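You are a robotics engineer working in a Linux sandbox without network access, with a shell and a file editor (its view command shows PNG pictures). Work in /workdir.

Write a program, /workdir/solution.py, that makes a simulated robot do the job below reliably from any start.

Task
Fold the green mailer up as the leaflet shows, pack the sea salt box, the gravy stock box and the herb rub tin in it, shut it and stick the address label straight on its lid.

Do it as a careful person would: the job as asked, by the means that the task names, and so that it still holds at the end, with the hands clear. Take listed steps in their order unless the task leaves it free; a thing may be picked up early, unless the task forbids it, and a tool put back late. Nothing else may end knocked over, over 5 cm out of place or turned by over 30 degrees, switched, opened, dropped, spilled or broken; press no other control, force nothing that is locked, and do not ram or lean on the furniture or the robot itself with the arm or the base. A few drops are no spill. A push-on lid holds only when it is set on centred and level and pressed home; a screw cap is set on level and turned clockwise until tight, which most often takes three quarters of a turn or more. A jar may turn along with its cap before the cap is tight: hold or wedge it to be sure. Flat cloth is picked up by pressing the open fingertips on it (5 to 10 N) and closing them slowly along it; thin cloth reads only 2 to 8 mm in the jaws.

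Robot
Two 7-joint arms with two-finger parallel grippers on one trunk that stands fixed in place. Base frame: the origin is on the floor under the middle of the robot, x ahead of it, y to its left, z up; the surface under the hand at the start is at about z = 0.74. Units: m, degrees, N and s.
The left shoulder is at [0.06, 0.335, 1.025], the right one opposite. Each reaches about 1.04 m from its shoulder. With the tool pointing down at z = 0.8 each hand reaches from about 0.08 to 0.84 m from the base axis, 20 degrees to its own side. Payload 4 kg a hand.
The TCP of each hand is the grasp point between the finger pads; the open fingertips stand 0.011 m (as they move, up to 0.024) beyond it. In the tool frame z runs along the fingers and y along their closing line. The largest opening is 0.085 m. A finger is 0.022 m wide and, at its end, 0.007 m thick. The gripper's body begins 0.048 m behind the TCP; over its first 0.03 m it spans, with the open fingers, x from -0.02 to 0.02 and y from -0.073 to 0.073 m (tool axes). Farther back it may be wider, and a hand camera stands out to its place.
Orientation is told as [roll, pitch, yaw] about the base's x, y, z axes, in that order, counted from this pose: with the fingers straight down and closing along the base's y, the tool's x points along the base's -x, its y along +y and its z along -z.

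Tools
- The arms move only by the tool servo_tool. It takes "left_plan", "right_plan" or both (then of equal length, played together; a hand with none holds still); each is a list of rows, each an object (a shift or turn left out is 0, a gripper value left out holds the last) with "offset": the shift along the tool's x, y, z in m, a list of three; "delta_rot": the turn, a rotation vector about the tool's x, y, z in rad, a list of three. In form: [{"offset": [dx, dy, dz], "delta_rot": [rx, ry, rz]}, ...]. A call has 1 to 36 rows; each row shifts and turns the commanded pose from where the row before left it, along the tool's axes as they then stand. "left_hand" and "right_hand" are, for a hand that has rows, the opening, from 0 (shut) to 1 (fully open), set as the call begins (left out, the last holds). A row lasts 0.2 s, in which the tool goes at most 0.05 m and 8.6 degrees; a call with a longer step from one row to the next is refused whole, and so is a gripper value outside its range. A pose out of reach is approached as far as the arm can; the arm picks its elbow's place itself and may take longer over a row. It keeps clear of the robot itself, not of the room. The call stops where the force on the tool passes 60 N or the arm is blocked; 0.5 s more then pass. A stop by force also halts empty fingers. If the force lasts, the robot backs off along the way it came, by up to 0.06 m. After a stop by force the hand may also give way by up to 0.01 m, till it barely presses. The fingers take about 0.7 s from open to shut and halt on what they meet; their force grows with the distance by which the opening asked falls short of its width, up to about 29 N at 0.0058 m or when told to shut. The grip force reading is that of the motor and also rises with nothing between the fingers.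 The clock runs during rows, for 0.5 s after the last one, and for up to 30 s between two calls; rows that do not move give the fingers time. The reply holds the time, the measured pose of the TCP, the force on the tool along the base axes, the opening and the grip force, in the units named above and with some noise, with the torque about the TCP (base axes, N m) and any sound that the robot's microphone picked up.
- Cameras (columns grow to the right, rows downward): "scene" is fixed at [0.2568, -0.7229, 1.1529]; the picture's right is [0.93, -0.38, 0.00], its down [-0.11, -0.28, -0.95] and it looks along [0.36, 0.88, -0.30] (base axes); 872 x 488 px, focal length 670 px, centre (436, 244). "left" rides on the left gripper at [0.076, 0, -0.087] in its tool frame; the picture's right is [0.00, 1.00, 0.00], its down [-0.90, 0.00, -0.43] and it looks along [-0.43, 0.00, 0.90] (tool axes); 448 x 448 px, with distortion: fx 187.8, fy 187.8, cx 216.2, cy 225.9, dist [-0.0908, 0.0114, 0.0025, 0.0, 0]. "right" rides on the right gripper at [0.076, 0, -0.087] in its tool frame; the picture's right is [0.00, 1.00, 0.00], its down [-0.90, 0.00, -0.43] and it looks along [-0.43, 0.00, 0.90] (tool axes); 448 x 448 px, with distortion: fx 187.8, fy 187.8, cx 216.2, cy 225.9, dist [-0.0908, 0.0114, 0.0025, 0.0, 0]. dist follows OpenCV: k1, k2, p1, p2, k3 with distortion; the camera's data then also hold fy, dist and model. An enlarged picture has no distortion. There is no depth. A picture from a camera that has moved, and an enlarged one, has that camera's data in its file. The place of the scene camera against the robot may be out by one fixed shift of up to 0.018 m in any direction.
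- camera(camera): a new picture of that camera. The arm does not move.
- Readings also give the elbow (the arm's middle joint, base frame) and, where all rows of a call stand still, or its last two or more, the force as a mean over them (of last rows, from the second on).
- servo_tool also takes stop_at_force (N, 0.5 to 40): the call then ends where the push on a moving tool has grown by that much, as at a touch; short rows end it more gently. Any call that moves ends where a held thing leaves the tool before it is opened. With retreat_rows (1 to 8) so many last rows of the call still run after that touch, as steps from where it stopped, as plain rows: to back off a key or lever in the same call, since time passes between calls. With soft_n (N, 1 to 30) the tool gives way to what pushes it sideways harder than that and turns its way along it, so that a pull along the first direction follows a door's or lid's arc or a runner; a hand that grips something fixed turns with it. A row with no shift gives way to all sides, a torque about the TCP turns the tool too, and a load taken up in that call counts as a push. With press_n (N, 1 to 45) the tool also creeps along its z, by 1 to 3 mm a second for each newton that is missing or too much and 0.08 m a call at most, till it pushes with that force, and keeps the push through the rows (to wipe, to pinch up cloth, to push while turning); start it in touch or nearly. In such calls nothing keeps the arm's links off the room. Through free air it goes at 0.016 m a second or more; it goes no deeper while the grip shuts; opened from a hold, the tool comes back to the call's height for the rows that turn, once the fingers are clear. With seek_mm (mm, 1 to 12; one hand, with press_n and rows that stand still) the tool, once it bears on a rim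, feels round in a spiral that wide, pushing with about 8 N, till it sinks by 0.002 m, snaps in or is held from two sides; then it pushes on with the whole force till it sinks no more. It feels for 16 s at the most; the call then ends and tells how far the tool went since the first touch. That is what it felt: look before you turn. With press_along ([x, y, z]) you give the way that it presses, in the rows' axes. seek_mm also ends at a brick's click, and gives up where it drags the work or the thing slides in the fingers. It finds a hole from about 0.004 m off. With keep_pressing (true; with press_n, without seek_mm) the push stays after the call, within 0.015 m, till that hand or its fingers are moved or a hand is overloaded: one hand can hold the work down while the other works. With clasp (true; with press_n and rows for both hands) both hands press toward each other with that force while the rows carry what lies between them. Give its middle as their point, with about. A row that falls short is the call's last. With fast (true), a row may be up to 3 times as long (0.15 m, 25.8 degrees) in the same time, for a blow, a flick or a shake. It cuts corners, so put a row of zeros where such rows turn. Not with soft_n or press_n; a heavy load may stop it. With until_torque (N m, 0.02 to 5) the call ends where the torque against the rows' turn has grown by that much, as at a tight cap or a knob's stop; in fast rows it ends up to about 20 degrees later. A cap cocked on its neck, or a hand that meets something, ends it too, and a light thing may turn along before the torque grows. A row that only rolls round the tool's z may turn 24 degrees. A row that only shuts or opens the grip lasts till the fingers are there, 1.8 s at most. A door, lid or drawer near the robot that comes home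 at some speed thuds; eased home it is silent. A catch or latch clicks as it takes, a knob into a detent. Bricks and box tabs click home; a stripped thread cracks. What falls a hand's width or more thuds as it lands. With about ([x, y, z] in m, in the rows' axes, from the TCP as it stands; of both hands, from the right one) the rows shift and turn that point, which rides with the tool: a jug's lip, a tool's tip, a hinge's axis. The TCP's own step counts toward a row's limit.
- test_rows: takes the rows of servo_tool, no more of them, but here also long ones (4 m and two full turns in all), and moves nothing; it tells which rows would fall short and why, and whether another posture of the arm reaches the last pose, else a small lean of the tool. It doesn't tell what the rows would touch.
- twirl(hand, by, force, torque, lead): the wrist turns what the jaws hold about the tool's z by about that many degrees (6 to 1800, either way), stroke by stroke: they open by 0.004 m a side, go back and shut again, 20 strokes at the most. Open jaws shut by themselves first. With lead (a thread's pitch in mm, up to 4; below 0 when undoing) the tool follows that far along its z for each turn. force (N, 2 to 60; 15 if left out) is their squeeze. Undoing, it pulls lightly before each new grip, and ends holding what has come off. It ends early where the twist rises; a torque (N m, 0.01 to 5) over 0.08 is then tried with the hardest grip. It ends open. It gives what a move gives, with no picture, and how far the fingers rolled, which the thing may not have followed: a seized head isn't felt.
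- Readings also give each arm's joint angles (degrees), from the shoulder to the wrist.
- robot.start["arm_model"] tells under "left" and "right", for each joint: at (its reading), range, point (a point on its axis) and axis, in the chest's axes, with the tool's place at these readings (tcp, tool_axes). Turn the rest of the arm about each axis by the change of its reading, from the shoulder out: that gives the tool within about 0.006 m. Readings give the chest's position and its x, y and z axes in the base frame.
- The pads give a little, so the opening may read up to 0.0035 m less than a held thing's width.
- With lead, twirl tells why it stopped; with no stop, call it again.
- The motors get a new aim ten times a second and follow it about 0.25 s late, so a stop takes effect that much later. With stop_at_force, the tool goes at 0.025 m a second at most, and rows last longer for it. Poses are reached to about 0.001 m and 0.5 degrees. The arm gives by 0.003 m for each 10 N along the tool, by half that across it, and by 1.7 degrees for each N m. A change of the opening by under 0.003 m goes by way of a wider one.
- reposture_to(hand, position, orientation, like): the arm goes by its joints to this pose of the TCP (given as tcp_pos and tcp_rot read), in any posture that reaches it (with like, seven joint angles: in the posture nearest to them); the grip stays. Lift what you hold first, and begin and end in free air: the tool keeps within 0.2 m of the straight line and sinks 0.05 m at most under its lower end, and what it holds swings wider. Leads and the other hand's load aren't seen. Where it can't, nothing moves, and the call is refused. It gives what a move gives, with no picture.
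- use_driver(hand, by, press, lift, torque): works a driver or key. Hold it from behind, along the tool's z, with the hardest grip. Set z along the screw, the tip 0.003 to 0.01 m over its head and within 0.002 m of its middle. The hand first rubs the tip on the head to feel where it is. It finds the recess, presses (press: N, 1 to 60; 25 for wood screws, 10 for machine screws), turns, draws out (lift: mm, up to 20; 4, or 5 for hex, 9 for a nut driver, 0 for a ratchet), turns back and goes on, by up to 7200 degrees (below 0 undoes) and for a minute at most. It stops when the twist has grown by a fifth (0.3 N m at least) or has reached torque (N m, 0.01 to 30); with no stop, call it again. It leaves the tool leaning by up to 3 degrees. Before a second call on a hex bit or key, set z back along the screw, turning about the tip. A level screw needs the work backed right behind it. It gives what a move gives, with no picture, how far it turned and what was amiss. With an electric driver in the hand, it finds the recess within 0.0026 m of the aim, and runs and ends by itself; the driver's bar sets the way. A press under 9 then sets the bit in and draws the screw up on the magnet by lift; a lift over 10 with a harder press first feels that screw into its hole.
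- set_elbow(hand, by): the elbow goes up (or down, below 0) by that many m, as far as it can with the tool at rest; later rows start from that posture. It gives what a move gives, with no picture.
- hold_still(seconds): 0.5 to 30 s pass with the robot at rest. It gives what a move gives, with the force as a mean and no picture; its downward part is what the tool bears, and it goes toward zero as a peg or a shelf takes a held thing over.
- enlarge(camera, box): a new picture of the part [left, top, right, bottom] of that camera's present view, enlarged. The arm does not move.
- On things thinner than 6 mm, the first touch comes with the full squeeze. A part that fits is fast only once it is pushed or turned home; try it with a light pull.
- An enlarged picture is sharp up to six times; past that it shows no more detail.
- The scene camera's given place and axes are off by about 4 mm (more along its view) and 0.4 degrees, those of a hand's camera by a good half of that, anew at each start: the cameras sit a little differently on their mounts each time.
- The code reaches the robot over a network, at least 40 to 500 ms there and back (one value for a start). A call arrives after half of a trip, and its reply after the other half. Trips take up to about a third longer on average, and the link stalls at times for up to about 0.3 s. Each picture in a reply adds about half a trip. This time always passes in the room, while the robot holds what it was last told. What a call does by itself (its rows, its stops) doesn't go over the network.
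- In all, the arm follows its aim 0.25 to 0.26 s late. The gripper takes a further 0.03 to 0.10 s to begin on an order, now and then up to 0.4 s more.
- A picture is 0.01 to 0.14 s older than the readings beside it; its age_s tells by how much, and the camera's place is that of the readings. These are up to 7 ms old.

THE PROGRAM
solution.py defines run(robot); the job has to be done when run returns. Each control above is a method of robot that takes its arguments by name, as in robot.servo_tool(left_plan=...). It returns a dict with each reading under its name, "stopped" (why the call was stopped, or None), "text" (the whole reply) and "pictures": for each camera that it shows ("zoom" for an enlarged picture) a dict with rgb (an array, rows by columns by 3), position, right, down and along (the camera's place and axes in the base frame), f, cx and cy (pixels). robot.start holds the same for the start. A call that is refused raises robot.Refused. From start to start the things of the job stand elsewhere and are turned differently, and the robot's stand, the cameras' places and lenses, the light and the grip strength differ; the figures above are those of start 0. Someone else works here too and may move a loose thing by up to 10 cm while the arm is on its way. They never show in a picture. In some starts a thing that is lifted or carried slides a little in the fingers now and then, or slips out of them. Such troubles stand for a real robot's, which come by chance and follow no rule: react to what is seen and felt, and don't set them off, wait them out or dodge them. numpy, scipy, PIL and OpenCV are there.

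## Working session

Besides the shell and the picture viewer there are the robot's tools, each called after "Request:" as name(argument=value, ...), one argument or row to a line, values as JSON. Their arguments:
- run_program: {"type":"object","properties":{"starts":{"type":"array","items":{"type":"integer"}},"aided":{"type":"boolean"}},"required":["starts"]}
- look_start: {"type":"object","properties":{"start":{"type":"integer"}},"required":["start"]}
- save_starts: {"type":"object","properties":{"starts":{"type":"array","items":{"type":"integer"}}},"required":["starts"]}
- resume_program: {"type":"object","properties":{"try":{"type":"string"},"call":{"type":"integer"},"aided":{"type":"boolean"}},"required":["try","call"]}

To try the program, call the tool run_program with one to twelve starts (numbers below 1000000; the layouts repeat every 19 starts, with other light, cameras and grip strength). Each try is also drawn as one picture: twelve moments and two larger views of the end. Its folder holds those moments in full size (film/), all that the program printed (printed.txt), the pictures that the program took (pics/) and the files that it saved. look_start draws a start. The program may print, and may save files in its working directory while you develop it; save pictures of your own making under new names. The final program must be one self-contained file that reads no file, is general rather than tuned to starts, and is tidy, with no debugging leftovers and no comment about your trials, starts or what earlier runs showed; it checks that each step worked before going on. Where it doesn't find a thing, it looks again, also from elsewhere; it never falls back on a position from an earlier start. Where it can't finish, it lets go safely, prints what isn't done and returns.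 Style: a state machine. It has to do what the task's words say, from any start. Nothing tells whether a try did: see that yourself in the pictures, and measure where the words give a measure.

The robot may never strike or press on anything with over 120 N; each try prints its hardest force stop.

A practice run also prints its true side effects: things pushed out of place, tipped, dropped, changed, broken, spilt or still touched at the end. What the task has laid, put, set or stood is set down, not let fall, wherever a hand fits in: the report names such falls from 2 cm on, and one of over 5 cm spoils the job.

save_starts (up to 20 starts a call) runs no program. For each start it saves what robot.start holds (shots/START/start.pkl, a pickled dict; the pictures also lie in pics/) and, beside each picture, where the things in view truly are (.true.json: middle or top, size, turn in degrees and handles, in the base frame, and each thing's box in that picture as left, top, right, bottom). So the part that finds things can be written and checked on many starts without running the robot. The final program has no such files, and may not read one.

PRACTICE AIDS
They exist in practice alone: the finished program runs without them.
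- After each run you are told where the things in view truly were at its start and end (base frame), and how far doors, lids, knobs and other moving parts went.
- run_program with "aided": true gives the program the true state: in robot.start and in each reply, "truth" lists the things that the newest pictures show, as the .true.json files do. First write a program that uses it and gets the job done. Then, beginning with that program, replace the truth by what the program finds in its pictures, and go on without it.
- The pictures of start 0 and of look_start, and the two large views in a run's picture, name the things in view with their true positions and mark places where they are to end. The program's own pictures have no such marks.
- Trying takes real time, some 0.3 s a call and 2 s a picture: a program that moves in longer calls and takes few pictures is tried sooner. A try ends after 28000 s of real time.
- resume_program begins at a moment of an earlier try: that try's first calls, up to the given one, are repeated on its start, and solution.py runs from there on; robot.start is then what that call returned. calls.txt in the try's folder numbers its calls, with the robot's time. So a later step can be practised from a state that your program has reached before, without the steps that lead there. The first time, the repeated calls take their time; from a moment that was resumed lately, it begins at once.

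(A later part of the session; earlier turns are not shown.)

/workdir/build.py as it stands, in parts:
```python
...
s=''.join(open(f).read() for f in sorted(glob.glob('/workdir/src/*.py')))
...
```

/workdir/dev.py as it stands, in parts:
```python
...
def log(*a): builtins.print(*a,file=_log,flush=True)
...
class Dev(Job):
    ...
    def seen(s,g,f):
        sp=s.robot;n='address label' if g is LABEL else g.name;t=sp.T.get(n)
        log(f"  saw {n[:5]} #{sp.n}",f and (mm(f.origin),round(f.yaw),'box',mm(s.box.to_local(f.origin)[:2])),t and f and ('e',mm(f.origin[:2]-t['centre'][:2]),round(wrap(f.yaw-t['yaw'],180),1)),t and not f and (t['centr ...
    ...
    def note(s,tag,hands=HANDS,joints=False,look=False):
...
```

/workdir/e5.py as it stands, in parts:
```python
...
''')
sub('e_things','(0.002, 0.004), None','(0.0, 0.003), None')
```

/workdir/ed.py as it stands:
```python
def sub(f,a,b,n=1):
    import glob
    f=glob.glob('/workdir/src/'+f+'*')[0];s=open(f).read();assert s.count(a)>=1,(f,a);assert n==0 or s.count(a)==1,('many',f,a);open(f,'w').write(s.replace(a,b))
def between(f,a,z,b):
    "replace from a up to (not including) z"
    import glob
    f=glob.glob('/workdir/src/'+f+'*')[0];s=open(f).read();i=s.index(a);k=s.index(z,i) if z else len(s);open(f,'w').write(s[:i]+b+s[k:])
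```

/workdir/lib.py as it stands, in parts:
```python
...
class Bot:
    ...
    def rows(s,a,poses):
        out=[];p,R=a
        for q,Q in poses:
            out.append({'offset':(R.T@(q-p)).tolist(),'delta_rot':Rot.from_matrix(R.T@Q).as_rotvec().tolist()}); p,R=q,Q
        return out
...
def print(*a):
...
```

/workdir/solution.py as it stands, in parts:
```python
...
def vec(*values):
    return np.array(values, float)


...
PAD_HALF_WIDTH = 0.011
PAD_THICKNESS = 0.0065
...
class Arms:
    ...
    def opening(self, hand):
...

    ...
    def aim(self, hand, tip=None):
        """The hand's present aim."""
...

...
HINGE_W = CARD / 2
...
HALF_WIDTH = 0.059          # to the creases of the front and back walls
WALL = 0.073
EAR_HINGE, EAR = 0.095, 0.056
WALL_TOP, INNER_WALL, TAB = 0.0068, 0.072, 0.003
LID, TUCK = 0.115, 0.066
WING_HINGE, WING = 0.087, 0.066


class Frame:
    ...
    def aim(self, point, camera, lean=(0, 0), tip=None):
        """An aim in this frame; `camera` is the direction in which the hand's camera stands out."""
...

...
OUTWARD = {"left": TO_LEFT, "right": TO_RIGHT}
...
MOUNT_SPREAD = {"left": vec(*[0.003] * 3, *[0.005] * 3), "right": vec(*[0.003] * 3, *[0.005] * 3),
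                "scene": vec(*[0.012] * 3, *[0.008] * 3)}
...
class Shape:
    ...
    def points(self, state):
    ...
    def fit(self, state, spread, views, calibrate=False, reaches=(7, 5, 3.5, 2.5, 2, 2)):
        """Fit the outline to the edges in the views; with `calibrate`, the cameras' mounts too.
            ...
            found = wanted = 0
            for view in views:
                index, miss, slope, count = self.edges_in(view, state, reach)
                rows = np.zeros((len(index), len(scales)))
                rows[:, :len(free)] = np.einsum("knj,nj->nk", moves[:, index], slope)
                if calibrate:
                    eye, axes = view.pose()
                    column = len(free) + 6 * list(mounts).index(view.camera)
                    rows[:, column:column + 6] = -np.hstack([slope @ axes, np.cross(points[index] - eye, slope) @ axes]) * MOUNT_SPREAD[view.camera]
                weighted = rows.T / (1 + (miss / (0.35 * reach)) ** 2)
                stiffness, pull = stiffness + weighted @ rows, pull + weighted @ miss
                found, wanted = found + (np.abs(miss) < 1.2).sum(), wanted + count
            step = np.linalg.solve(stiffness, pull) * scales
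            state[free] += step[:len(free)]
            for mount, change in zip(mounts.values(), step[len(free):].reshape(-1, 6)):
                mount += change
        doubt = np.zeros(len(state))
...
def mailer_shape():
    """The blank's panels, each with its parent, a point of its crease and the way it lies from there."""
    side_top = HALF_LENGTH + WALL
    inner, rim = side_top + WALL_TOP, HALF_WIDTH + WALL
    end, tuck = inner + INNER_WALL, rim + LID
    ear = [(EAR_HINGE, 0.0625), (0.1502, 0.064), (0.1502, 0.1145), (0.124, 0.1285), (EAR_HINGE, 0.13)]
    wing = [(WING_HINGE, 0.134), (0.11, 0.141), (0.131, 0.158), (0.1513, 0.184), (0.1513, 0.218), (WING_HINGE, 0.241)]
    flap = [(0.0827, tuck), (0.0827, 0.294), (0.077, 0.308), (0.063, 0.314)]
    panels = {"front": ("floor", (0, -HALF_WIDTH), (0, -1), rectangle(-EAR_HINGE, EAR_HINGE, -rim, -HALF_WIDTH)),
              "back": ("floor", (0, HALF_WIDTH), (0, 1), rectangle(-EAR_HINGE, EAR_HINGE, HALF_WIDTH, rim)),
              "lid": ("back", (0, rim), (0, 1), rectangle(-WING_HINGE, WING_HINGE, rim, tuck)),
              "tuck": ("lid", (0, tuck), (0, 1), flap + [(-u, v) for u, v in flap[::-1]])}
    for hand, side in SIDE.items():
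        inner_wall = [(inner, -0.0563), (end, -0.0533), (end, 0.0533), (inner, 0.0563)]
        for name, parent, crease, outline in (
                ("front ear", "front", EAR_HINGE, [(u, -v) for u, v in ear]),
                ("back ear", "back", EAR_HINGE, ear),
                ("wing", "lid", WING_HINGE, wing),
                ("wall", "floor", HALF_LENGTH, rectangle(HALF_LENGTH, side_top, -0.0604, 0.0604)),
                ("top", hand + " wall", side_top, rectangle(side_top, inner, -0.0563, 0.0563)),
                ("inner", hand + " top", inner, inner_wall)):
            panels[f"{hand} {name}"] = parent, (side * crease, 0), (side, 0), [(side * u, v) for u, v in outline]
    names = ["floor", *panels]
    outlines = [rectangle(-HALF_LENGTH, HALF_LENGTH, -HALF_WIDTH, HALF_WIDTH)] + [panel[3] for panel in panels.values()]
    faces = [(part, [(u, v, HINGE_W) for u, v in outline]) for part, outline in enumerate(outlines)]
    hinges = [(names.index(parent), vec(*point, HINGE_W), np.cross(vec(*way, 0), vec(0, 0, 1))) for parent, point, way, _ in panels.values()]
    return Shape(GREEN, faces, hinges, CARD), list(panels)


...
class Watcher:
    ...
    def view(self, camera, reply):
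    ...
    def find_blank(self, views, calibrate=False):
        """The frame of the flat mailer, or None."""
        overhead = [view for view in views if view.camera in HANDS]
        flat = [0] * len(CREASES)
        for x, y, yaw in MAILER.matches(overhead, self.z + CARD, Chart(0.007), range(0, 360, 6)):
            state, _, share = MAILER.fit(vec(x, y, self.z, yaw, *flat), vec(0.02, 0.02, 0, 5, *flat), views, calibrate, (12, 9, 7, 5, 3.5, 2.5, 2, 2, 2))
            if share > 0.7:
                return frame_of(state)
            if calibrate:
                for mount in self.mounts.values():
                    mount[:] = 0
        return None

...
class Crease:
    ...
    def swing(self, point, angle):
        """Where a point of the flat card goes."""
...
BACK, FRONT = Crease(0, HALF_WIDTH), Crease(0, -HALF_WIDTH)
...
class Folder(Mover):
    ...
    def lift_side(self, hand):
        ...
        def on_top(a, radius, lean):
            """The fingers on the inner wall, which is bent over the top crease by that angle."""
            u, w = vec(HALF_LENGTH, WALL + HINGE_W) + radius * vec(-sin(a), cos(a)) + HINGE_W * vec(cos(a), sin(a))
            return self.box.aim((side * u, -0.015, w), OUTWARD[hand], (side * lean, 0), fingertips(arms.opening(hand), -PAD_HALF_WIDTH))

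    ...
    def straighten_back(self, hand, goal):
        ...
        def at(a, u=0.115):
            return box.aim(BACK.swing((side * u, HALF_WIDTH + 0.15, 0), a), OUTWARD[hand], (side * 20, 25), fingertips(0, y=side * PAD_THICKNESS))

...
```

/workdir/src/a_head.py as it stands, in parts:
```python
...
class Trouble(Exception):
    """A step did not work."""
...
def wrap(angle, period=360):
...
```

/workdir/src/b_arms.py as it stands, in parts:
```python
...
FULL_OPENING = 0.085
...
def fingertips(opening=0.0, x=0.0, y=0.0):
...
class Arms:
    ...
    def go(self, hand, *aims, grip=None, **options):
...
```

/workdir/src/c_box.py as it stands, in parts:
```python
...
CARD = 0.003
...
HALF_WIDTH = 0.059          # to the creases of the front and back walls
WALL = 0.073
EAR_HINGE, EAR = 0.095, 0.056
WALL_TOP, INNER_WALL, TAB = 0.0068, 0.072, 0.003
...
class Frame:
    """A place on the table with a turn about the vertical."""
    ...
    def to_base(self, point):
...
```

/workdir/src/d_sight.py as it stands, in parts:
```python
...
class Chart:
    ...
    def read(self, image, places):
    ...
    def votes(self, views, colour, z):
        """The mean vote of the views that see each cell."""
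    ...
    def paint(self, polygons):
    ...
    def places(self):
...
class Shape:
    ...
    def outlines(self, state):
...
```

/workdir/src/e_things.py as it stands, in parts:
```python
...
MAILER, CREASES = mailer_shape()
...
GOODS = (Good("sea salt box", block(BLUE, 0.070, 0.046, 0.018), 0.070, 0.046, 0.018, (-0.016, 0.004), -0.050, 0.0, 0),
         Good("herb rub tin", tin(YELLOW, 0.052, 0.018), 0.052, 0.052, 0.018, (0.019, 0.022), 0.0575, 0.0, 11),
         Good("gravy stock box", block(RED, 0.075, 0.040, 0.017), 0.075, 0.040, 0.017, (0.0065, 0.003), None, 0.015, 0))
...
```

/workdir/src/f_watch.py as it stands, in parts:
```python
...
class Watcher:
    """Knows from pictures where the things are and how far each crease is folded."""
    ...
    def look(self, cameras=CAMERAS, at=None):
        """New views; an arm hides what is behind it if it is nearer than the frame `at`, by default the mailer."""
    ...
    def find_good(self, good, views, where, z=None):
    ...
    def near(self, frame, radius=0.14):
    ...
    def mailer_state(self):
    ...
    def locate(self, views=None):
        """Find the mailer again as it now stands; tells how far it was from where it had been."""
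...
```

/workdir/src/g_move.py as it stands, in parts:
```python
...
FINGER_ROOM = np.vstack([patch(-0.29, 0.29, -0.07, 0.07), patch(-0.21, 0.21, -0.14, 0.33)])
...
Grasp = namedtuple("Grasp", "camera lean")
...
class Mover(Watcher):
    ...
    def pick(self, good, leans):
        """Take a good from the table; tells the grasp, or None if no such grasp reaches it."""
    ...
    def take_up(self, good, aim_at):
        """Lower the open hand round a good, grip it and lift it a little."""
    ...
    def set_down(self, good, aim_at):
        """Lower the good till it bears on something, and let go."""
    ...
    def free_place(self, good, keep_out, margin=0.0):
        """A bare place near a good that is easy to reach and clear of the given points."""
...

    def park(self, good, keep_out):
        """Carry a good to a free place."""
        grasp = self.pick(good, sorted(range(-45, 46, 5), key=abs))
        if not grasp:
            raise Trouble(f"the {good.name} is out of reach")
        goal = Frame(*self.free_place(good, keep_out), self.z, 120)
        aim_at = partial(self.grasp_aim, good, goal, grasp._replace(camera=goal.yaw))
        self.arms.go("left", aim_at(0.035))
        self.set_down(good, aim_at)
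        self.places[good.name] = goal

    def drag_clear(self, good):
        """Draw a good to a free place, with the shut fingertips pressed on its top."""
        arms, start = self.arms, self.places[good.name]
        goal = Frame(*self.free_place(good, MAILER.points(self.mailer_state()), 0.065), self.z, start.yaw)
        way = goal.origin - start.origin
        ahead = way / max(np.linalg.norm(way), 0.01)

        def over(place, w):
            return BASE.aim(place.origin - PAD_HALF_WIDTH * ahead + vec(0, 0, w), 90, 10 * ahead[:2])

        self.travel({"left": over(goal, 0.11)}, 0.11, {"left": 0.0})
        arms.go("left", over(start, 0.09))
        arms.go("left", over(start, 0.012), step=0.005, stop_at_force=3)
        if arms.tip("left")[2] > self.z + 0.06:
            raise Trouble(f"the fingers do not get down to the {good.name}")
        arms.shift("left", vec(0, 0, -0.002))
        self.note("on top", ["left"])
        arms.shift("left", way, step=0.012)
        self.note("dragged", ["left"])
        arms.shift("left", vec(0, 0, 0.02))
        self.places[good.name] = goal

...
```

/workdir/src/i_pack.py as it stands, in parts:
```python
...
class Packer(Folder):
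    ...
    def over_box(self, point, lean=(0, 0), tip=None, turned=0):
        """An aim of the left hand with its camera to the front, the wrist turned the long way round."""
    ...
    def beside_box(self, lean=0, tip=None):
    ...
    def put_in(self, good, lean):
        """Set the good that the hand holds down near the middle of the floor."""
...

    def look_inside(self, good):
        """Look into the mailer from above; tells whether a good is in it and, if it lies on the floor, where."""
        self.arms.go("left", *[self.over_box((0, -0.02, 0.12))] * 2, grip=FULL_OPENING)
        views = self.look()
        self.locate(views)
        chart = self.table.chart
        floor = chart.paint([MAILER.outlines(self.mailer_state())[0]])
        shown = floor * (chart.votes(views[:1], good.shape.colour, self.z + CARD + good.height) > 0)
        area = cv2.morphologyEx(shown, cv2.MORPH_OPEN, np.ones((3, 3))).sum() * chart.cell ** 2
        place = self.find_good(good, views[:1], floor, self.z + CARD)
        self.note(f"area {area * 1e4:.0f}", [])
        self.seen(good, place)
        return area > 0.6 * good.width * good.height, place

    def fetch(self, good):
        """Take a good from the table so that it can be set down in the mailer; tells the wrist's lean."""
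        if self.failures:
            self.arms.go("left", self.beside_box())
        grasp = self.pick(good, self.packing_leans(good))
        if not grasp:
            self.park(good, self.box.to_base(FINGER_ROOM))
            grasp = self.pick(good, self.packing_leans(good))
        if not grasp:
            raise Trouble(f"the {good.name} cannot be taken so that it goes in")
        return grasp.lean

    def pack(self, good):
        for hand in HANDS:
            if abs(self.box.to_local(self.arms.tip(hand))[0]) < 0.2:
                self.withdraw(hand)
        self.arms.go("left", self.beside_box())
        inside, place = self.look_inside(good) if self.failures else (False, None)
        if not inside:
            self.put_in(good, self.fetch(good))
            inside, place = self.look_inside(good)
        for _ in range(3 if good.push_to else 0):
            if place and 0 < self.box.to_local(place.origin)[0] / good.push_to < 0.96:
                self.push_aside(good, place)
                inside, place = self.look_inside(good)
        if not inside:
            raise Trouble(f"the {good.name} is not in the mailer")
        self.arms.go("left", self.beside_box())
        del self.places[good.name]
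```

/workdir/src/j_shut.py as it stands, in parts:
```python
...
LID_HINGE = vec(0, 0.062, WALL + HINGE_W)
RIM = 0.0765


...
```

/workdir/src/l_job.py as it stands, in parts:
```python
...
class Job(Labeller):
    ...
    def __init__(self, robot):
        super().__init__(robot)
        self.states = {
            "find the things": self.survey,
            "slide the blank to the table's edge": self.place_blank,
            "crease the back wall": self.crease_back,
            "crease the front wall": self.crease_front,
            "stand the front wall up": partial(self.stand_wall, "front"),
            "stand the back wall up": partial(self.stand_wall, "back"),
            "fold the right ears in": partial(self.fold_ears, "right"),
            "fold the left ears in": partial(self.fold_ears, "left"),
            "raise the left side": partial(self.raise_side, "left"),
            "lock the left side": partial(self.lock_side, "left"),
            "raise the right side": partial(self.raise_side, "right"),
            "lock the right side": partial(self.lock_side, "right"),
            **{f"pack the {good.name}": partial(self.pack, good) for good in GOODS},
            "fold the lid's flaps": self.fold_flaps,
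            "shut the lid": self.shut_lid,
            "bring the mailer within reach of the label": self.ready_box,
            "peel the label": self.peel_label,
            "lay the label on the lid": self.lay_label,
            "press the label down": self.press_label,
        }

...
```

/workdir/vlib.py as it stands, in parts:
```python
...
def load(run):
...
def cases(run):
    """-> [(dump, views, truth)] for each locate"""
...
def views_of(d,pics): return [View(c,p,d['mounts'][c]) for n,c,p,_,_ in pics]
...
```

View /workdir/m0.png

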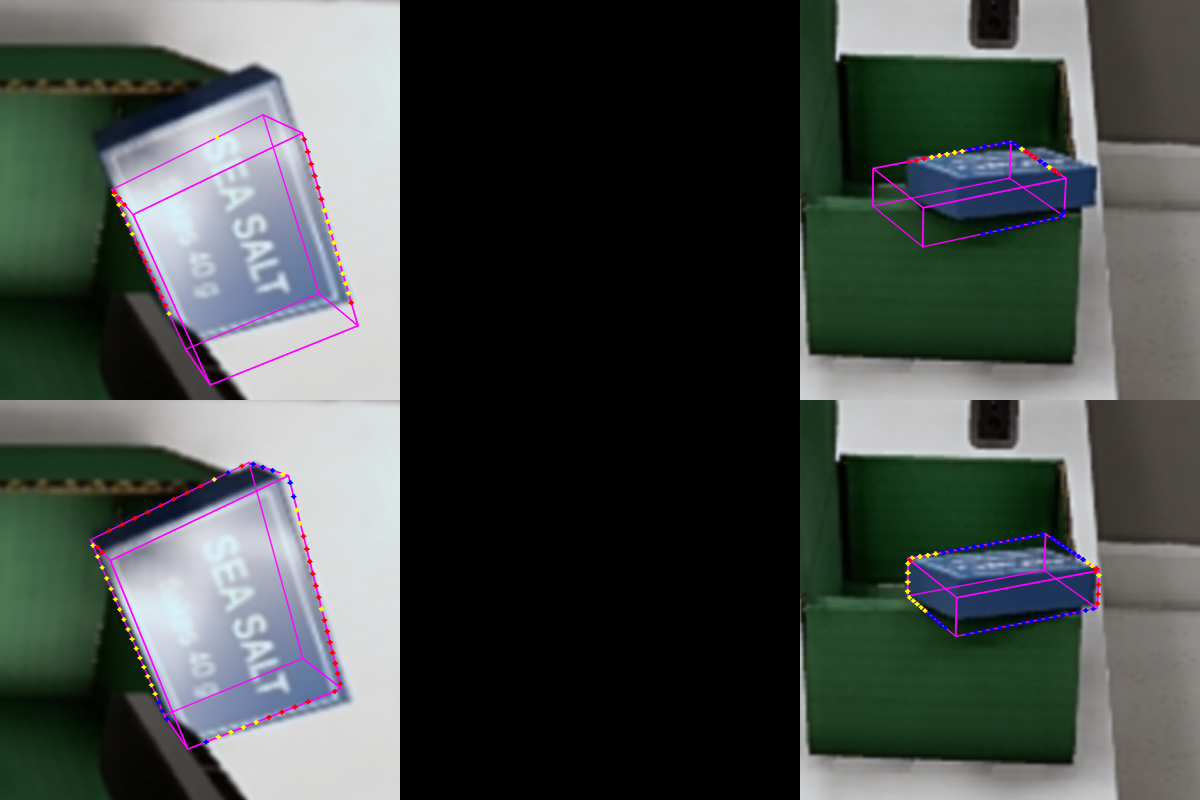

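```bash
cd /workdir; python3 - <<'E'
from ed import *
sub('j_','RIM = 0.0765\n','')
sub('c_','WALL = 0.073\n','WALL, RIM = 0.073, 0.0765\n')
between('g_','    def park(self, good, keep_out):','    def drag_clear','''    def put_by(self, good, grasp, keep_out):
        """Set the good that the hand holds down on a free place."""
        goal = Frame(*self.free_place(good, keep_out), self.z, 120)
        aim_at = partial(self.grasp_aim, good, goal, grasp._replace(camera=goal.yaw))
        self.arms.go("left", aim_at(0.035))
        self.set_down(good, aim_at)
        self.places[good.name] = goal

    def park(self, good, keep_out):
        """Carry a good to a free place."""
        grasp = self.pick(good, sorted(range(-45, 46, 5), key=abs))
        if not grasp:
            raise Trouble(f"the {good.name} is out of reach")
        self.put_by(good, grasp, keep_out)

''')
between('i_','    def look_inside(self, good):','    def fetch','''    def look_inside(self, good):
        """Look into the mailer from above.

        Tells whether a good is in it, and its place if it lies flat on the floor or else on the rim.
        """
        self.arms.go("left", *[self.over_box((0, -0.02, 0.12))] * 2, grip=FULL_OPENING)
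        views = self.look()
        self.locate(views)
        chart, around = self.table.chart, self.near(self.box)
        floor = chart.paint([MAILER.outlines(self.mailer_state())[0]])
        shown = around & (chart.votes(views[:1], good.shape.colour, self.z + CARD + good.height) > 0)
        areas = cv2.morphologyEx(shown.astype(np.uint8), cv2.MORPH_OPEN, np.ones((3, 3))) * chart.cell ** 2
        inside = (areas * floor).sum() > max(0.6 * good.width * good.height, 0.3 * areas.sum())
        place = self.find_good(good, views[:1], floor, self.z + CARD) if inside else self.find_good(good, views, around, self.z + RIM)
        self.note(f"area {(areas * floor).sum() * 1e4:.0f} of {areas.sum() * 1e4:.0f}", [])
        self.seen(good, place)
        return inside, place

    def take_off_rim(self, good, place):
        """Carry a good that lies on the mailer's rim back to the table."""
        grasp = Grasp(180 + wrap(place.yaw, 180), 0)
        aim_at = partial(self.grasp_aim, good, place, grasp)
        aside = aim_at(0.045)._replace(point=self.beside_box().point)
        self.arms.go("left", self.beside_box(), aside, aim_at(0.045), grip=good.width + 0.028)
        self.take_up(good, aim_at)
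        self.arms.go("left", aside)
        self.put_by(good, grasp, self.box.to_base(FINGER_ROOM))

''')
sub('i_','''        if self.failures:
            self.arms.go("left", self.beside_box())
        grasp = self.pick''','''        grasp = self.pick''')
sub('i_','''        if not inside:
            self.put_in(good, self.fetch(good))
''','''        if not inside:
            if place:
                self.take_off_rim(good, place)
            elif self.failures:
                self.arms.go("left", self.beside_box())
            self.put_in(good, self.fetch(good))
''')
sub('i_','if place and 0 <','if inside and place and 0 <')
E
sed -n 75,125p src/i_pack.py; cat build.py
cat > t2.py <<'E'
from vlib import *
import re
for run in sys.argv[1:]:
    L=open(f'runs/{run}/log.txt').read().split('\n');ns={}
    for i,l in enumerate(L):
        m=re.match(r'\s+area (\d+) #(\d+)',l)
        if m: ns[int(m[2])]=L[i+1].split()[1]
    st=pickle.load(open(sorted(glob.glob(f'runs/{run}/state_*.pkl'))[1],'rb'))
    out=[]
    for d,pics,T in cases(run):
        if d['n'] not in ns: continue
        good=[g for g in GOODS if g.name.startswith(ns[d['n']])][0]
        w=Watcher.__new__(Watcher);w.__dict__.update(d);w.table=st['table'];views=views_of(d,pics);chart=w.table.chart
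        floor=chart.paint([MAILER.outlines(w.mailer_state())[0]])
        shown=w.near(w.box)*(chart.votes(views[:1],good.shape.colour,w.z+CARD+good.height)>0)
        shown=cv2.morphologyEx(shown.astype(np.uint8),cv2.MORPH_OPEN,np.ones((3,3)))*chart.cell**2*1e4
        a,t=(shown*floor).sum(),shown.sum()
        out.append(f"{good.name[:3]}{a:.0f}/{t:.0f}")
    print(run,*out)
E
python3 t2.py 083_start274 082_start269 083_start283
```

```text
        self.arms.go("left", self.beside_box(), aside, aim_at(0.045), grip=good.width + 0.028)
        self.take_up(good, aim_at)
        self.arms.go("left", aside)
        self.put_by(good, grasp, self.box.to_base(FINGER_ROOM))

    def fetch(self, good):
        """Take a good from the table so that it can be set down in the mailer; tells the wrist's lean."""
        grasp = self.pick(good, self.packing_leans(good))
        if not grasp:
            self.park(good, self.box.to_base(FINGER_ROOM))
            grasp = self.pick(good, self.packing_leans(good))
        if not grasp:
            raise Trouble(f"the {good.name} cannot be taken so that it goes in")
        return grasp.lean

    def pack(self, good):
        for hand in HANDS:
            if abs(self.box.to_local(self.arms.tip(hand))[0]) < 0.2:
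                self.withdraw(hand)
        self.arms.go("left", self.beside_box())
        inside, place = self.look_inside(good) if self.failures else (False, None)
        if not inside:
            if place:
                self.take_off_rim(good, place)
            elif self.failures:
                self.arms.go("left", self.beside_box())
            self.put_in(good, self.fetch(good))
            inside, place = self.look_inside(good)
        for _ in range(3 if good.push_to else 0):
            if inside and place and 0 < self.box.to_local(place.origin)[0] / good.push_to < 0.96:
                self.push_aside(good, place)
                inside, place = self.look_inside(good)
        if not inside:
            raise Trouble(f"the {good.name} is not in the mailer")
        self.arms.go("left", self.beside_box())
        del self.places[good.name]
#!/usr/bin/env python3
import sys,glob,re
s=''.join(open(f).read() for f in sorted(glob.glob('/workdir/src/*.py')))
if sys.argv[1]!='final': s+=open('/workdir/dev.py').read()+open('/workdir/'+(sys.argv[2] if len(sys.argv)>2 else 'exp.py')).read()
else: s=''.join(l for l in s.splitlines(True) if not re.match(r'\s*(state, doubt, share = )?self\.(note|snap|seen|checked|planned|entering|failed|hanging|final)\(',l))
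compile(s,'s','exec');open('/workdir/solution.py','w').write(s.rstrip()+'\n')
083_start274 sea7/29 her28/32 her31/37 gra26/26
082_start269 sea35/35 sea39/39 her27/31 her29/34 gra0/0 gra33/33
083_start283 sea33/33 sea36/36 her0/0 her28/29 her29/29 gra31/31
```

```bash
cd /workdir; python3 - <<'E'
from ed import *
sub('i_','self.near(self.box)\n','self.near(self.box, 0.2)\n')
E
cat > exp_rim.py <<'E'
RESUME=('083_start274',285,'pack the sea');STOP='bring the mailer within reach of the label'
_put=Dev.put_in;_done=set()
def put_in(s,good,lean):
    if good.name in _done: return _put(s,good,lean)
    _done.add(good.name);a=s.arms;tip=fingertips(good.width)
    u,v,t={'s':(-.088,-.028,30),'h':(-.084,-.046,40),'g':(-.09,-.02,10)}[good.name[0]]
    at=lambda w:s.over_box((u,v-good.hold_at,w+RIM),(0,-lean),tip,t)
    a.go('left',s.beside_box(lean,tip),at(.04));s.set_down(good,at);s.note('perched',look=True)
    raise Trouble('test')
Dev.put_in=put_in
_shut=Dev.shut_lid
def shut(s):
    _shut(s);s.folds['lid']=76;s.failures=1;_shut(s)
Dev.shut_lid=shut
E
./build.py dev exp_rim.py
```

```text
(no output)
```

Request:
resume_program(
  try="083_start274",
  call=285,
  aided=true,
)

```text
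start 274: the program ran to its end; ended at 1074 s after 253 calls; force stops 0; side effects: kit salt was dropped, not set down; sea salt box was let fall 5 cm into its place; picture: runs/084_start274/film.png
truly, at the start (base frame, m): green mailer middle [0.543, 0.122, 0.741], turned -84.0 degrees; sea salt box middle [0.47, 0.452, 0.749], turned -162.0 degrees; green mailer inside top [0.547, 0.122, 0.743], turned -84.0 degrees; gravy stock box middle [0.641, 0.392, 0.748], turned 119.0 degrees; herb rub tin middle [0.747, 0.399, 0.749], turned 120.0 degrees; address label middle [0.745, -0.177, 0.815], turned -54.0 degrees; green mailer right inner wall middle [0.563, -0.091, 0.741], turned to 0.0 degrees (shut 90.0, open 0.0); green mailer right wall top middle [0.56, -0.052, 0.741], turned to 0.0 degrees (shut 90.0, open 0.0); green mailer right outer wall middle [0.556, -0.012, 0.741], turned to -0.0 degrees (shut 90.0, open 0.0); green mailer right front ear middle [0.461, -0.008, 0.741], turned to -0.0 degrees (shut 90.0, open 0.0); green mailer right back ear middle [0.648, 0.01, 0.741], turned to 0.0 degrees (shut 90.0, open 0.0); green mailer left inner wall middle [0.522, 0.335, 0.741], turned to 0.0 degrees (shut 90.0, open 0.0); label feeder middle [0.775, -0.155, 0.777], turned -54.0 degrees; green mailer front wall middle [0.448, 0.113, 0.741], turned to 0.0 degrees (shut 90.0, open 0.0); green mailer left wall top middle [0.526, 0.296, 0.741], turned to 0.0 degrees (shut 90.0, open 0.0); green mailer right lid wing middle [0.742, 0.026, 0.741], turned to 0.0 degrees (shut 90.0, open 0.0)
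truly, at the end (base frame, m): green mailer middle [0.455, 0.133, 0.741], turned -89.0 degrees; herb rub tin middle [0.481, 0.077, 0.752], turned -77.0 degrees; address label middle [0.745, -0.177, 0.815], turned -54.0 degrees; green mailer right wall top middle [0.456, 0.038, 0.815], turned to 87.4 degrees (shut 90.0, open 0.0); green mailer right front ear middle [0.423, 0.037, 0.777], turned to 89.5 degrees (shut 90.0, open 0.0); green mailer right outer wall middle [0.456, 0.034, 0.778], turned to 89.6 degrees (shut 90.0, open 0.0); green mailer left wall top middle [0.453, 0.228, 0.814], turned to 94.1 degrees (shut 90.0, open 0.0); green mailer right inner wall middle [0.456, 0.041, 0.779], turned to 92.0 degrees (shut 90.0, open 0.0); green mailer right lid wing middle [0.46, 0.046, 0.785], turned to 89.2 degrees (shut 90.0, open 0.0); green mailer right back ear middle [0.489, 0.038, 0.777], turned to 89.5 degrees (shut 90.0, open 0.0); green mailer left outer wall middle [0.453, 0.231, 0.778], turned to 89.7 degrees (shut 90.0, open 0.0); green mailer left inner wall middle [0.453, 0.224, 0.778], turned to 85.7 degrees (shut 90.0, open 0.0); green mailer left lid wing middle [0.457, 0.22, 0.785], turned to 88.7 degrees (shut 90.0, open 0.0); green mailer lid middle [0.458, 0.133, 0.812], turned to 93.3 degrees (shut 90.0, open 0.0); green mailer front wall middle [0.395, 0.132, 0.778], turned to 89.1 degrees (shut 90.0, open 0.0); green mailer back wall middle [0.514, 0.134, 0.778], turned to 89.0 degrees (shut 90.0, open 0.0)
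truly, parts that move: green mailer right inner wall turns from 90 (shut) to 0 (open) degrees: 0 at the start, 0 to 103.3 on the way, 92 at the end; green mailer right wall top turns from 90 (shut) to 0 (open) degrees: 0 at the start, 0 to 100 on the way, 87.4 at the end; green mailer right outer wall turns from 90 (shut) to 0 (open) degrees: -0 at the start, -0 to 90.3 on the way, 89.6 at the end; green mailer right front ear turns from 90 (shut) to 0 (open) degrees: -0 at the start, -37.4 to 164.9 on the way, 89.5 at the end; green mailer right back ear turns from 90 (shut) to 0 (open) degrees: 0 at the start, -74.5 to 166.7 on the way, 89.5 at the end; green mailer left inner wall turns from 90 (shut) to 0 (open) degrees: 0 at the start, 0 to 110.4 on the way, 85.7 at the end; green mailer front wall turns from 90 (shut) to 0 (open) degrees: 0 at the start, 0 to 151.8 on the way, 89.1 at the end; green mailer left wall top turns from 90 (shut) to 0 (open) degrees: 0 at the start, -0.5 to 99.9 on the way, 94.1 at the end
Could not pack the sea salt box: the sea salt box slipped out of the hand.
Could not pack the herb rub tin: test.
Could not pack the gravy stock box: the gravy stock box slipped out of the hand.
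```

```bash
cd /workdir; cut -c1-170 runs/084_start274/log.txt | head -90
```

```text
== pack the sea salt box #285 t557 real995
  saw sea s #292 ('[471,485,740]', 119, 'box', '[-351,21]') ('e', '[-1,0]', np.float64(-0.9)) False
  saw sea s #296 ('[472,484,740]', 119, 'box', '[-350,22]') ('e', '[0,-1]', np.float64(-0.5)) False
   gripped #299 l[-349,24,8] F[1,0,0] o46
TROUBLE the sea salt box slipped out of the hand
   at #303 l[-88,-29,92] F[-1,0,0] o25 [-10,31,-38,113,27,44,106] r[241,-21,104] F[0,-1,0] o32 [2,38,-44,101,32,54,123] box[-1,-1,1] y-0 t0 B=88 F=89 L=-3 lbe=90 lfe~90 r
  loc #317 s0.61 n1 e[0,1],0.5 moved[-1,-1]
== pack the sea salt box #317 t634 real1071
  loc #322 s0.63 n1 e[0,1],0.5 moved[1,0]
   area 24 of 24 #322
  saw sea s #322 None None ([0.459, 0.198, 0.766], True)
== pack the herb rub tin #323 t651 real1085
  saw herb  #328 ('[748,398,740]', 0, 'box', '[-256,296]') ('e', '[1,-1]', np.float64(60.0)) False
  saw herb  #332 ('[748,398,740]', 0, 'box', '[-256,296]') ('e', '[1,-1]', np.float64(60.0)) False
   gripped #335 l[-255,297,9] F[0,0,3] o52
   down #338 l[-84,-46,93] F[0,-1,0] o51
   perched #341 l[-83,-46,192] F[-1,0,0] o58 r[281,-20,154] F[0,0,-1] o47 box[1,0,1] y-0 t0 B=88 F=89 L=-3 lbe~90 lfe~90 rbe~90 rfe~90 lo=90 lt=81 li=99 ro~90 rt=81 ri~99
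TROUBLE test
   at #342 l[-83,-46,192] F[-1,0,0] o58 [-3,10,-28,118,13,44,106] r[281,-20,154] F[0,0,-1] o47 [12,25,-18,101,9,55,118] box[1,0,1] y-0 t0 B=88 F=89 L=-3 lbe~90 lfe~90 rbe
  loc #356 s0.58 n8 e[1,1],0.5 moved[1,0]
== pack the herb rub tin #356 t715 real1148
  loc #361 s0.58 n8 e[0,1],0.5 moved[1,-1]
   area 14 of 64 #361
  saw herb  #361 ('[409,216,816]', 0, 'box', '[-83,-47]') ('e', '[0,1]', np.float64(-67.0)) False
   gripped #366 l[-84,-47,86] F[-1,0,3] o52
   down #370 l[-365,207,12] F[0,0,0] o52
  saw herb  #376 ('[655,504,740]', 0, 'box', '[-364,207]') ('e', '[0,0]', np.float64(-5.0)) False
  saw herb  #380 ('[656,504,740]', 0, 'box', '[-363,207]') ('e', '[1,0]', np.float64(-5.0)) False
   gripped #383 l[-363,208,8] F[0,0,0] o52
  loc #388 s0.62 n1 e[1,-1],0.5 moved[1,0]
   down #390 l[20,22,11] F[-2,1,5] o52
  loc #397 s0.60 n1 e[0,1],0.5 moved[0,-1]
   area 29 of 31 #397
  saw herb  #397 ('[480,115,743]', 0, 'box', '[21,21]') ('e', '[0,0]', np.float64(82.0)) False
   behind #399 l[-18,22,13] F[1,1,1] o0
   pushed #400 l[21,23,14] F[0,0,0] o0
  loc #406 s0.61 n1 e[0,1],0.5 moved[1,0]
   area 29 of 30 #406
  saw herb  #406 ('[484,77,743]', 0, 'box', '[58,24]') ('e', '[1,-1]', np.float64(78.0)) False
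== pack the gravy stock box #407 t806 real1243
  saw gravy #412 ('[642,392,740]', 119, 'box', '[-252,190]') ('e', '[1,0]', np.float64(-0.4)) False
  saw gravy #416 ('[641,392,740]', 119, 'box', '[-252,190]') ('e', '[0,0]', np.float64(-0.0)) False
   gripped #419 l[-264,182,9] F[0,1,0] o40
   >> 421 stopped in row 15 (left hand): the held thing left the tool; the commanded pose is now the measured one
TROUBLE the gravy stock box slipped out of the hand
   at #422 l[-273,79,75] F[-1,0,0] o0 [-6,36,6,98,-5,46,-3] r[279,-21,156] F[1,0,-1] o62 [12,26,-19,102,10,54,116] box[1,0,1] y-1 t0 B~88 F~89 L~-3 lbe=90 lfe~90 rbe=90 r
  loc #436 s0.59 n8 e[0,1],0.4 moved[1,0]
== pack the gravy stock box #436 t854 real1295
  loc #441 s0.63 n1 e[0,1],0.5 moved[1,0]
   area 0 of 0 #441
  saw gravy #441 None None ([0.571, 0.414, 0.748], True)
  saw gravy #446 ('[571,414,740]', 57, 'box', '[-276,120]') ('e', '[0,0]', np.float64(0.2)) False
  saw gravy #450 ('[571,413,740]', 57, 'box', '[-275,120]') ('e', '[0,-1]', np.float64(0.3)) False
   gripped #453 l[-288,129,9] F[0,0,0] o40
  loc #458 s0.63 n1 e[0,0],0.5 moved[1,0]
   down #460 l[5,-12,12] F[0,0,3] o40
  loc #467 s0.62 n1 e[0,1],0.5 moved[0,0]
   area 25 of 25 #467
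  saw gravy #467 ('[460,129,743]', 1, 'box', '[6,2]') ('e', '[0,-1]', np.float64(0.4)) False
== fold the lid's flaps #468 t913 real1354
   rim held #472 l[-281,-31,134] F[0,0,-1] o85 r[86,-30,75] F[1,-4,15] o0
  loc #475 s0.59 n8 e[0,-1],0.4 moved[1,1] rt81/87 ri98/92
   tuck taken #480 l[-61,72,223] F[0,0,0] o3 r[85,-30,75] F[1,-2,14] o0
   rolled #481 l[-61,32,175] F[0,-1,0] o3 r[85,-30,75] F[0,-3,14] o0
   borne #487 l[-61,37,208] F[-1,1,9] o3 r[199,31,310] F[0,0,0] o0
   wing pushed #489 l[-61,37,208] F[-2,2,8] o3 r[37,43,136] F[0,-1,0] o0
   wing folded #490 l[-61,37,208] F[-1,1,9] o3 r[208,17,137] F[0,0,0] o0
   tuck taken #493 l[-61,37,209] F[-1,0,10] o3 r[62,36,209] F[0,0,4] o3
   swapped #496 l[-182,35,203] F[0,0,0] o22 r[62,38,209] F[1,0,8] o3
   wing pushed #498 l[-39,41,137] F[-1,-1,-1] o0 r[62,38,209] F[-1,1,8] o3
   wing folded #499 l[-208,15,137] F[0,1,0] o0 r[62,37,209] F[0,0,8] o3
  loc #502 s0.88 n1 e[-1,-2],-0.0 moved[-1,-2] L-1/-2 T58/59 lw86/88 rw91/89 rt81/87 ri98/92
== shut the lid #502 t990 real1505
   rim held #505 l[-91,-32,88] F[-2,1,15] o0 r[61,38,209] F[-1,1,8] o3
   lid 145 #506 l[-90,-33,87] F[-1,0,11] o0 r[62,-62,128] F[0,-5,6] o3
   let go #509 l[-90,-33,87] F[-1,0,11] o0 r[183,-27,173] F[0,1,0] o22
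   astride #513 l[-90,-33,87] F[-1,0,12] o0 r[-1,-22,135] F[0,0,2] o79
   tucked #516 l[-90,-33,87] F[0,0,11] o0 r[0,-12,127] F[0,-3,3] o49
   lid 165 #517 l[-90,-33,87] F[0,-1,11] o0 r[0,-27,88] F[-1,-2,3] o49
   opened #518 l[-90,-33,87] F[0,-1,11] o0 r[1,-41,91] F[0,-1,2] o75
   lid 184 #519 r[-1,-44,73] F[1,-1,4] o75
  loc #526 s0.74 n1 e[0,-2],0.0 moved[-1,-2] B88/89 L88/93 T88/86 lw90/89 lt81/94! li98/86! rw90/89 rt81/87 ri98/92
   lid 184 #530 r[-1,-43,73] F[0,0,3] o75
  loc #535 s0.73 n1 e[0,-2],0.1 moved[-2,0] lt81/94! li98/86! rt81/87 ri98/92
== bring the mailer within reach of the label #535 t1072 real1644
stopped
```

```bash
cd /workdir; mkdir -p bak/src_085; cp src/* bak/src_085/; ./build.py final; wc solution.py; python3 - <<'E'
import ast,re,collections
s=open('/workdir/solution.py').read();t=ast.parse(s)
words=collections.Counter(re.findall(r'[A-Za-z_]\w*',s))
for n in ast.walk(t):
    names=[]
    if isinstance(n,(ast.FunctionDef,ast.ClassDef)): names=[n.name]
    elif isinstance(n,(ast.Import,ast.ImportFrom)): names=[(a.asname or a.name) for a in n.names]
    elif isinstance(n,ast.Name) and isinstance(n.ctx,ast.Store): names=[n.id]
    elif isinstance(n,ast.Attribute) and isinstance(n.ctx,ast.Store): names=[n.attr]
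    for x in names:
        if words[x]<2: print('once',x,n.lineno)
for f in ast.walk(t):
    if isinstance(f,ast.FunctionDef):
        loads={n.id for n in ast.walk(f) if isinstance(n,ast.Name) and isinstance(n.ctx,ast.Load)}
        for n in ast.walk(f):
            if isinstance(n,ast.Name) and isinstance(n.ctx,ast.Store) and n.id not in loads and n.id!='_': print('unused local',f.name,n.id)
        for a in f.args.args:
            if a.arg not in loads and a.arg!='self': print('unused arg',f.name,a.arg)
print([ (i+1,len(l)) for i,l in enumerate(s.split('\n')) if len(l)>140])
E
grep -n "mm(\|truth\|note\|snap\|print(" solution.py | cut -c1-150; grep -n "^ *#\| # " solution.py | cut -c1-170
```

```text
  2225  12703 110874 solution.py
once EAR 308
once TUCK 310
once WING 311
unused local fit mount
unused local fit mount
[(646, 148), (693, 141), (879, 153), (1436, 146)]
2198:            print(f"After letting go: {trouble}.")
2214:                print(f"Could not {state}: {trouble}.")
2218:                    print("Not done: " + "; ".join(names[names.index(state):]) + ".")
2221:        print("The mailer is folded, packed, shut and labelled.")
60:# ---------------------------------------------------------------------------- the arms
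66:MAX_YAW = 25        # as a rule the wrists turn through the 360 degrees below this
70:# Joint angles with the elbow up and the wrist far from its stops: for fingers that point down, and inward.
74:# The tool's point `tip` is to be at `point`, with the hand turned by `yaw` about the vertical
75:# and its wrist leaning toward the level vector `lean`, by that many degrees.
155:        self.yaws = dict.fromkeys(HANDS, MAX_YAW - 180)     # which way round each wrist has been turned
157:        self.load = None        # the good in the left hand
297:            # A stop also relaxes the hand that holds the work down.
301:# ---------------------------------------------------------------------------- the mailer
305:HALF_LENGTH = 0.0983        # to the creases of the side walls
306:HALF_WIDTH = 0.059          # to the creases of the front and back walls
336:# ---------------------------------------------------------------------------- seeing
342:# `measure` is how strongly a pixel shows the colour; `least` is the share of its brightness that counts.
666:# ---------------------------------------------------------------------------- the things
708:# `place` is where it is set down in the mailer, `push_to` the u to which it is then slid, `hold_at`
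709:# how far in front of its middle the fingers take it and `lean` how far the wrist leans forward.
716:# The label's state ends with how far its right side and its front are raised.
724:# ---------------------------------------------------------------------------- the table
784:# ---------------------------------------------------------------------------- keeping track
788:# Places of the fingertips from which the hands' cameras overlook the table, with the cameras' directions.
793:FAIR_MATCH, GOOD_MATCH = 0.4, 0.5       # shares of an outline that are found in the pictures
811:        self.failures = 0       # how often the present step has failed
817:        self.unfolded = {}      # the angles that creases had before the present step
844:        # From the side, the thing may be hidden behind another.
946:# ---------------------------------------------------------------------------- making room
957:# Where the hands come down on the table, and where they pass low over it, while they fold.
963:# The direction of the hand's camera, and how far the wrist leans toward it.
1234:# ---------------------------------------------------------------------------- folding
1582:# ---------------------------------------------------------------------------- packing
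1584:FINGER_BACK = 0.0105        # from the middle of the shut fingers to where they push a good
1688:# ---------------------------------------------------------------------------- shutting
1868:# ---------------------------------------------------------------------------- the label
1873:# Where the label has to hang over its place, and how, for it to land there.
2069:# ---------------------------------------------------------------------------- the job
2169:        # The hand that holds the mailer down is the last to leave.
```

```bash
cd /workdir; python3 - <<'E'
from ed import *
sub('c_','EAR_HINGE, EAR = 0.095, 0.056\n','EAR_HINGE, WING_HINGE = 0.095, 0.087\n')
sub('c_','LID, TUCK = 0.115, 0.066\nWING_HINGE, WING = 0.087, 0.066\n','LID = 0.115\n')
sub('d_','''                    rows[:, column:column + 6] = -np.hstack([slope @ axes, np.cross(points[index] - eye, slope) @ axes]) * MOUNT_SPREAD[view.camera]''','''                    by_mount = np.hstack([slope @ axes, np.cross(points[index] - eye, slope) @ axes])
                    rows[:, column:column + 6] = -by_mount * MOUNT_SPREAD[view.camera]''')
sub('e_things','''    hinges = [(names.index(parent), vec(*point, HINGE_W), np.cross(vec(*way, 0), vec(0, 0, 1))) for parent, point, way, _ in panels.values()]''','''    hinges = [(names.index(parent), vec(*point, HINGE_W), np.cross(vec(*way, 0), vec(0, 0, 1)))
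              for parent, point, way, _ in panels.values()]''')
sub('f_','''            state, _, share = MAILER.fit(vec(x, y, self.z, yaw, *flat), vec(0.02, 0.02, 0, 5, *flat), views, calibrate, (12, 9, 7, 5, 3.5, 2.5, 2, 2, 2))''','''            state, _, share = MAILER.fit(vec(x, y, self.z, yaw, *flat), vec(0.02, 0.02, 0, 5, *flat), views, calibrate,
                                         reaches=(12, 9, 7, 5, 3.5, 2.5, 2, 2, 2))''')
sub('h_','''            return self.box.aim((side * u, -0.015, w), OUTWARD[hand], (side * lean, 0), fingertips(arms.opening(hand), -PAD_HALF_WIDTH))''','''            tip = fingertips(arms.opening(hand), -PAD_HALF_WIDTH)
            return self.box.aim((side * u, -0.015, w), OUTWARD[hand], (side * lean, 0), tip)''')
sub('h_','''            return box.aim(BACK.swing((side * u, HALF_WIDTH + 0.15, 0), a), OUTWARD[hand], (side * 20, 25), fingertips(0, y=side * PAD_THICKNESS))''','''            point = BACK.swing((side * u, HALF_WIDTH + 0.15, 0), a)
            return box.aim(point, OUTWARD[hand], (side * 20, 25), fingertips(0, y=side * PAD_THICKNESS))''')
E
./build.py dev && python3 dry.py 5 2>&1 | tail -2 | cut -c1-100; ./build.py final; awk 'length>135' solution.py | wc -l; python3 -c "import solution"; cp src/* bak/src_085/; cp solution.py bak/final_085.py
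```

```text
The mailer is folded, packed, shut and labelled.
== find the things #0 t0 real0 == slide the blank to the table's edge #18 t17 real2   plan z0.7400 a
5
```

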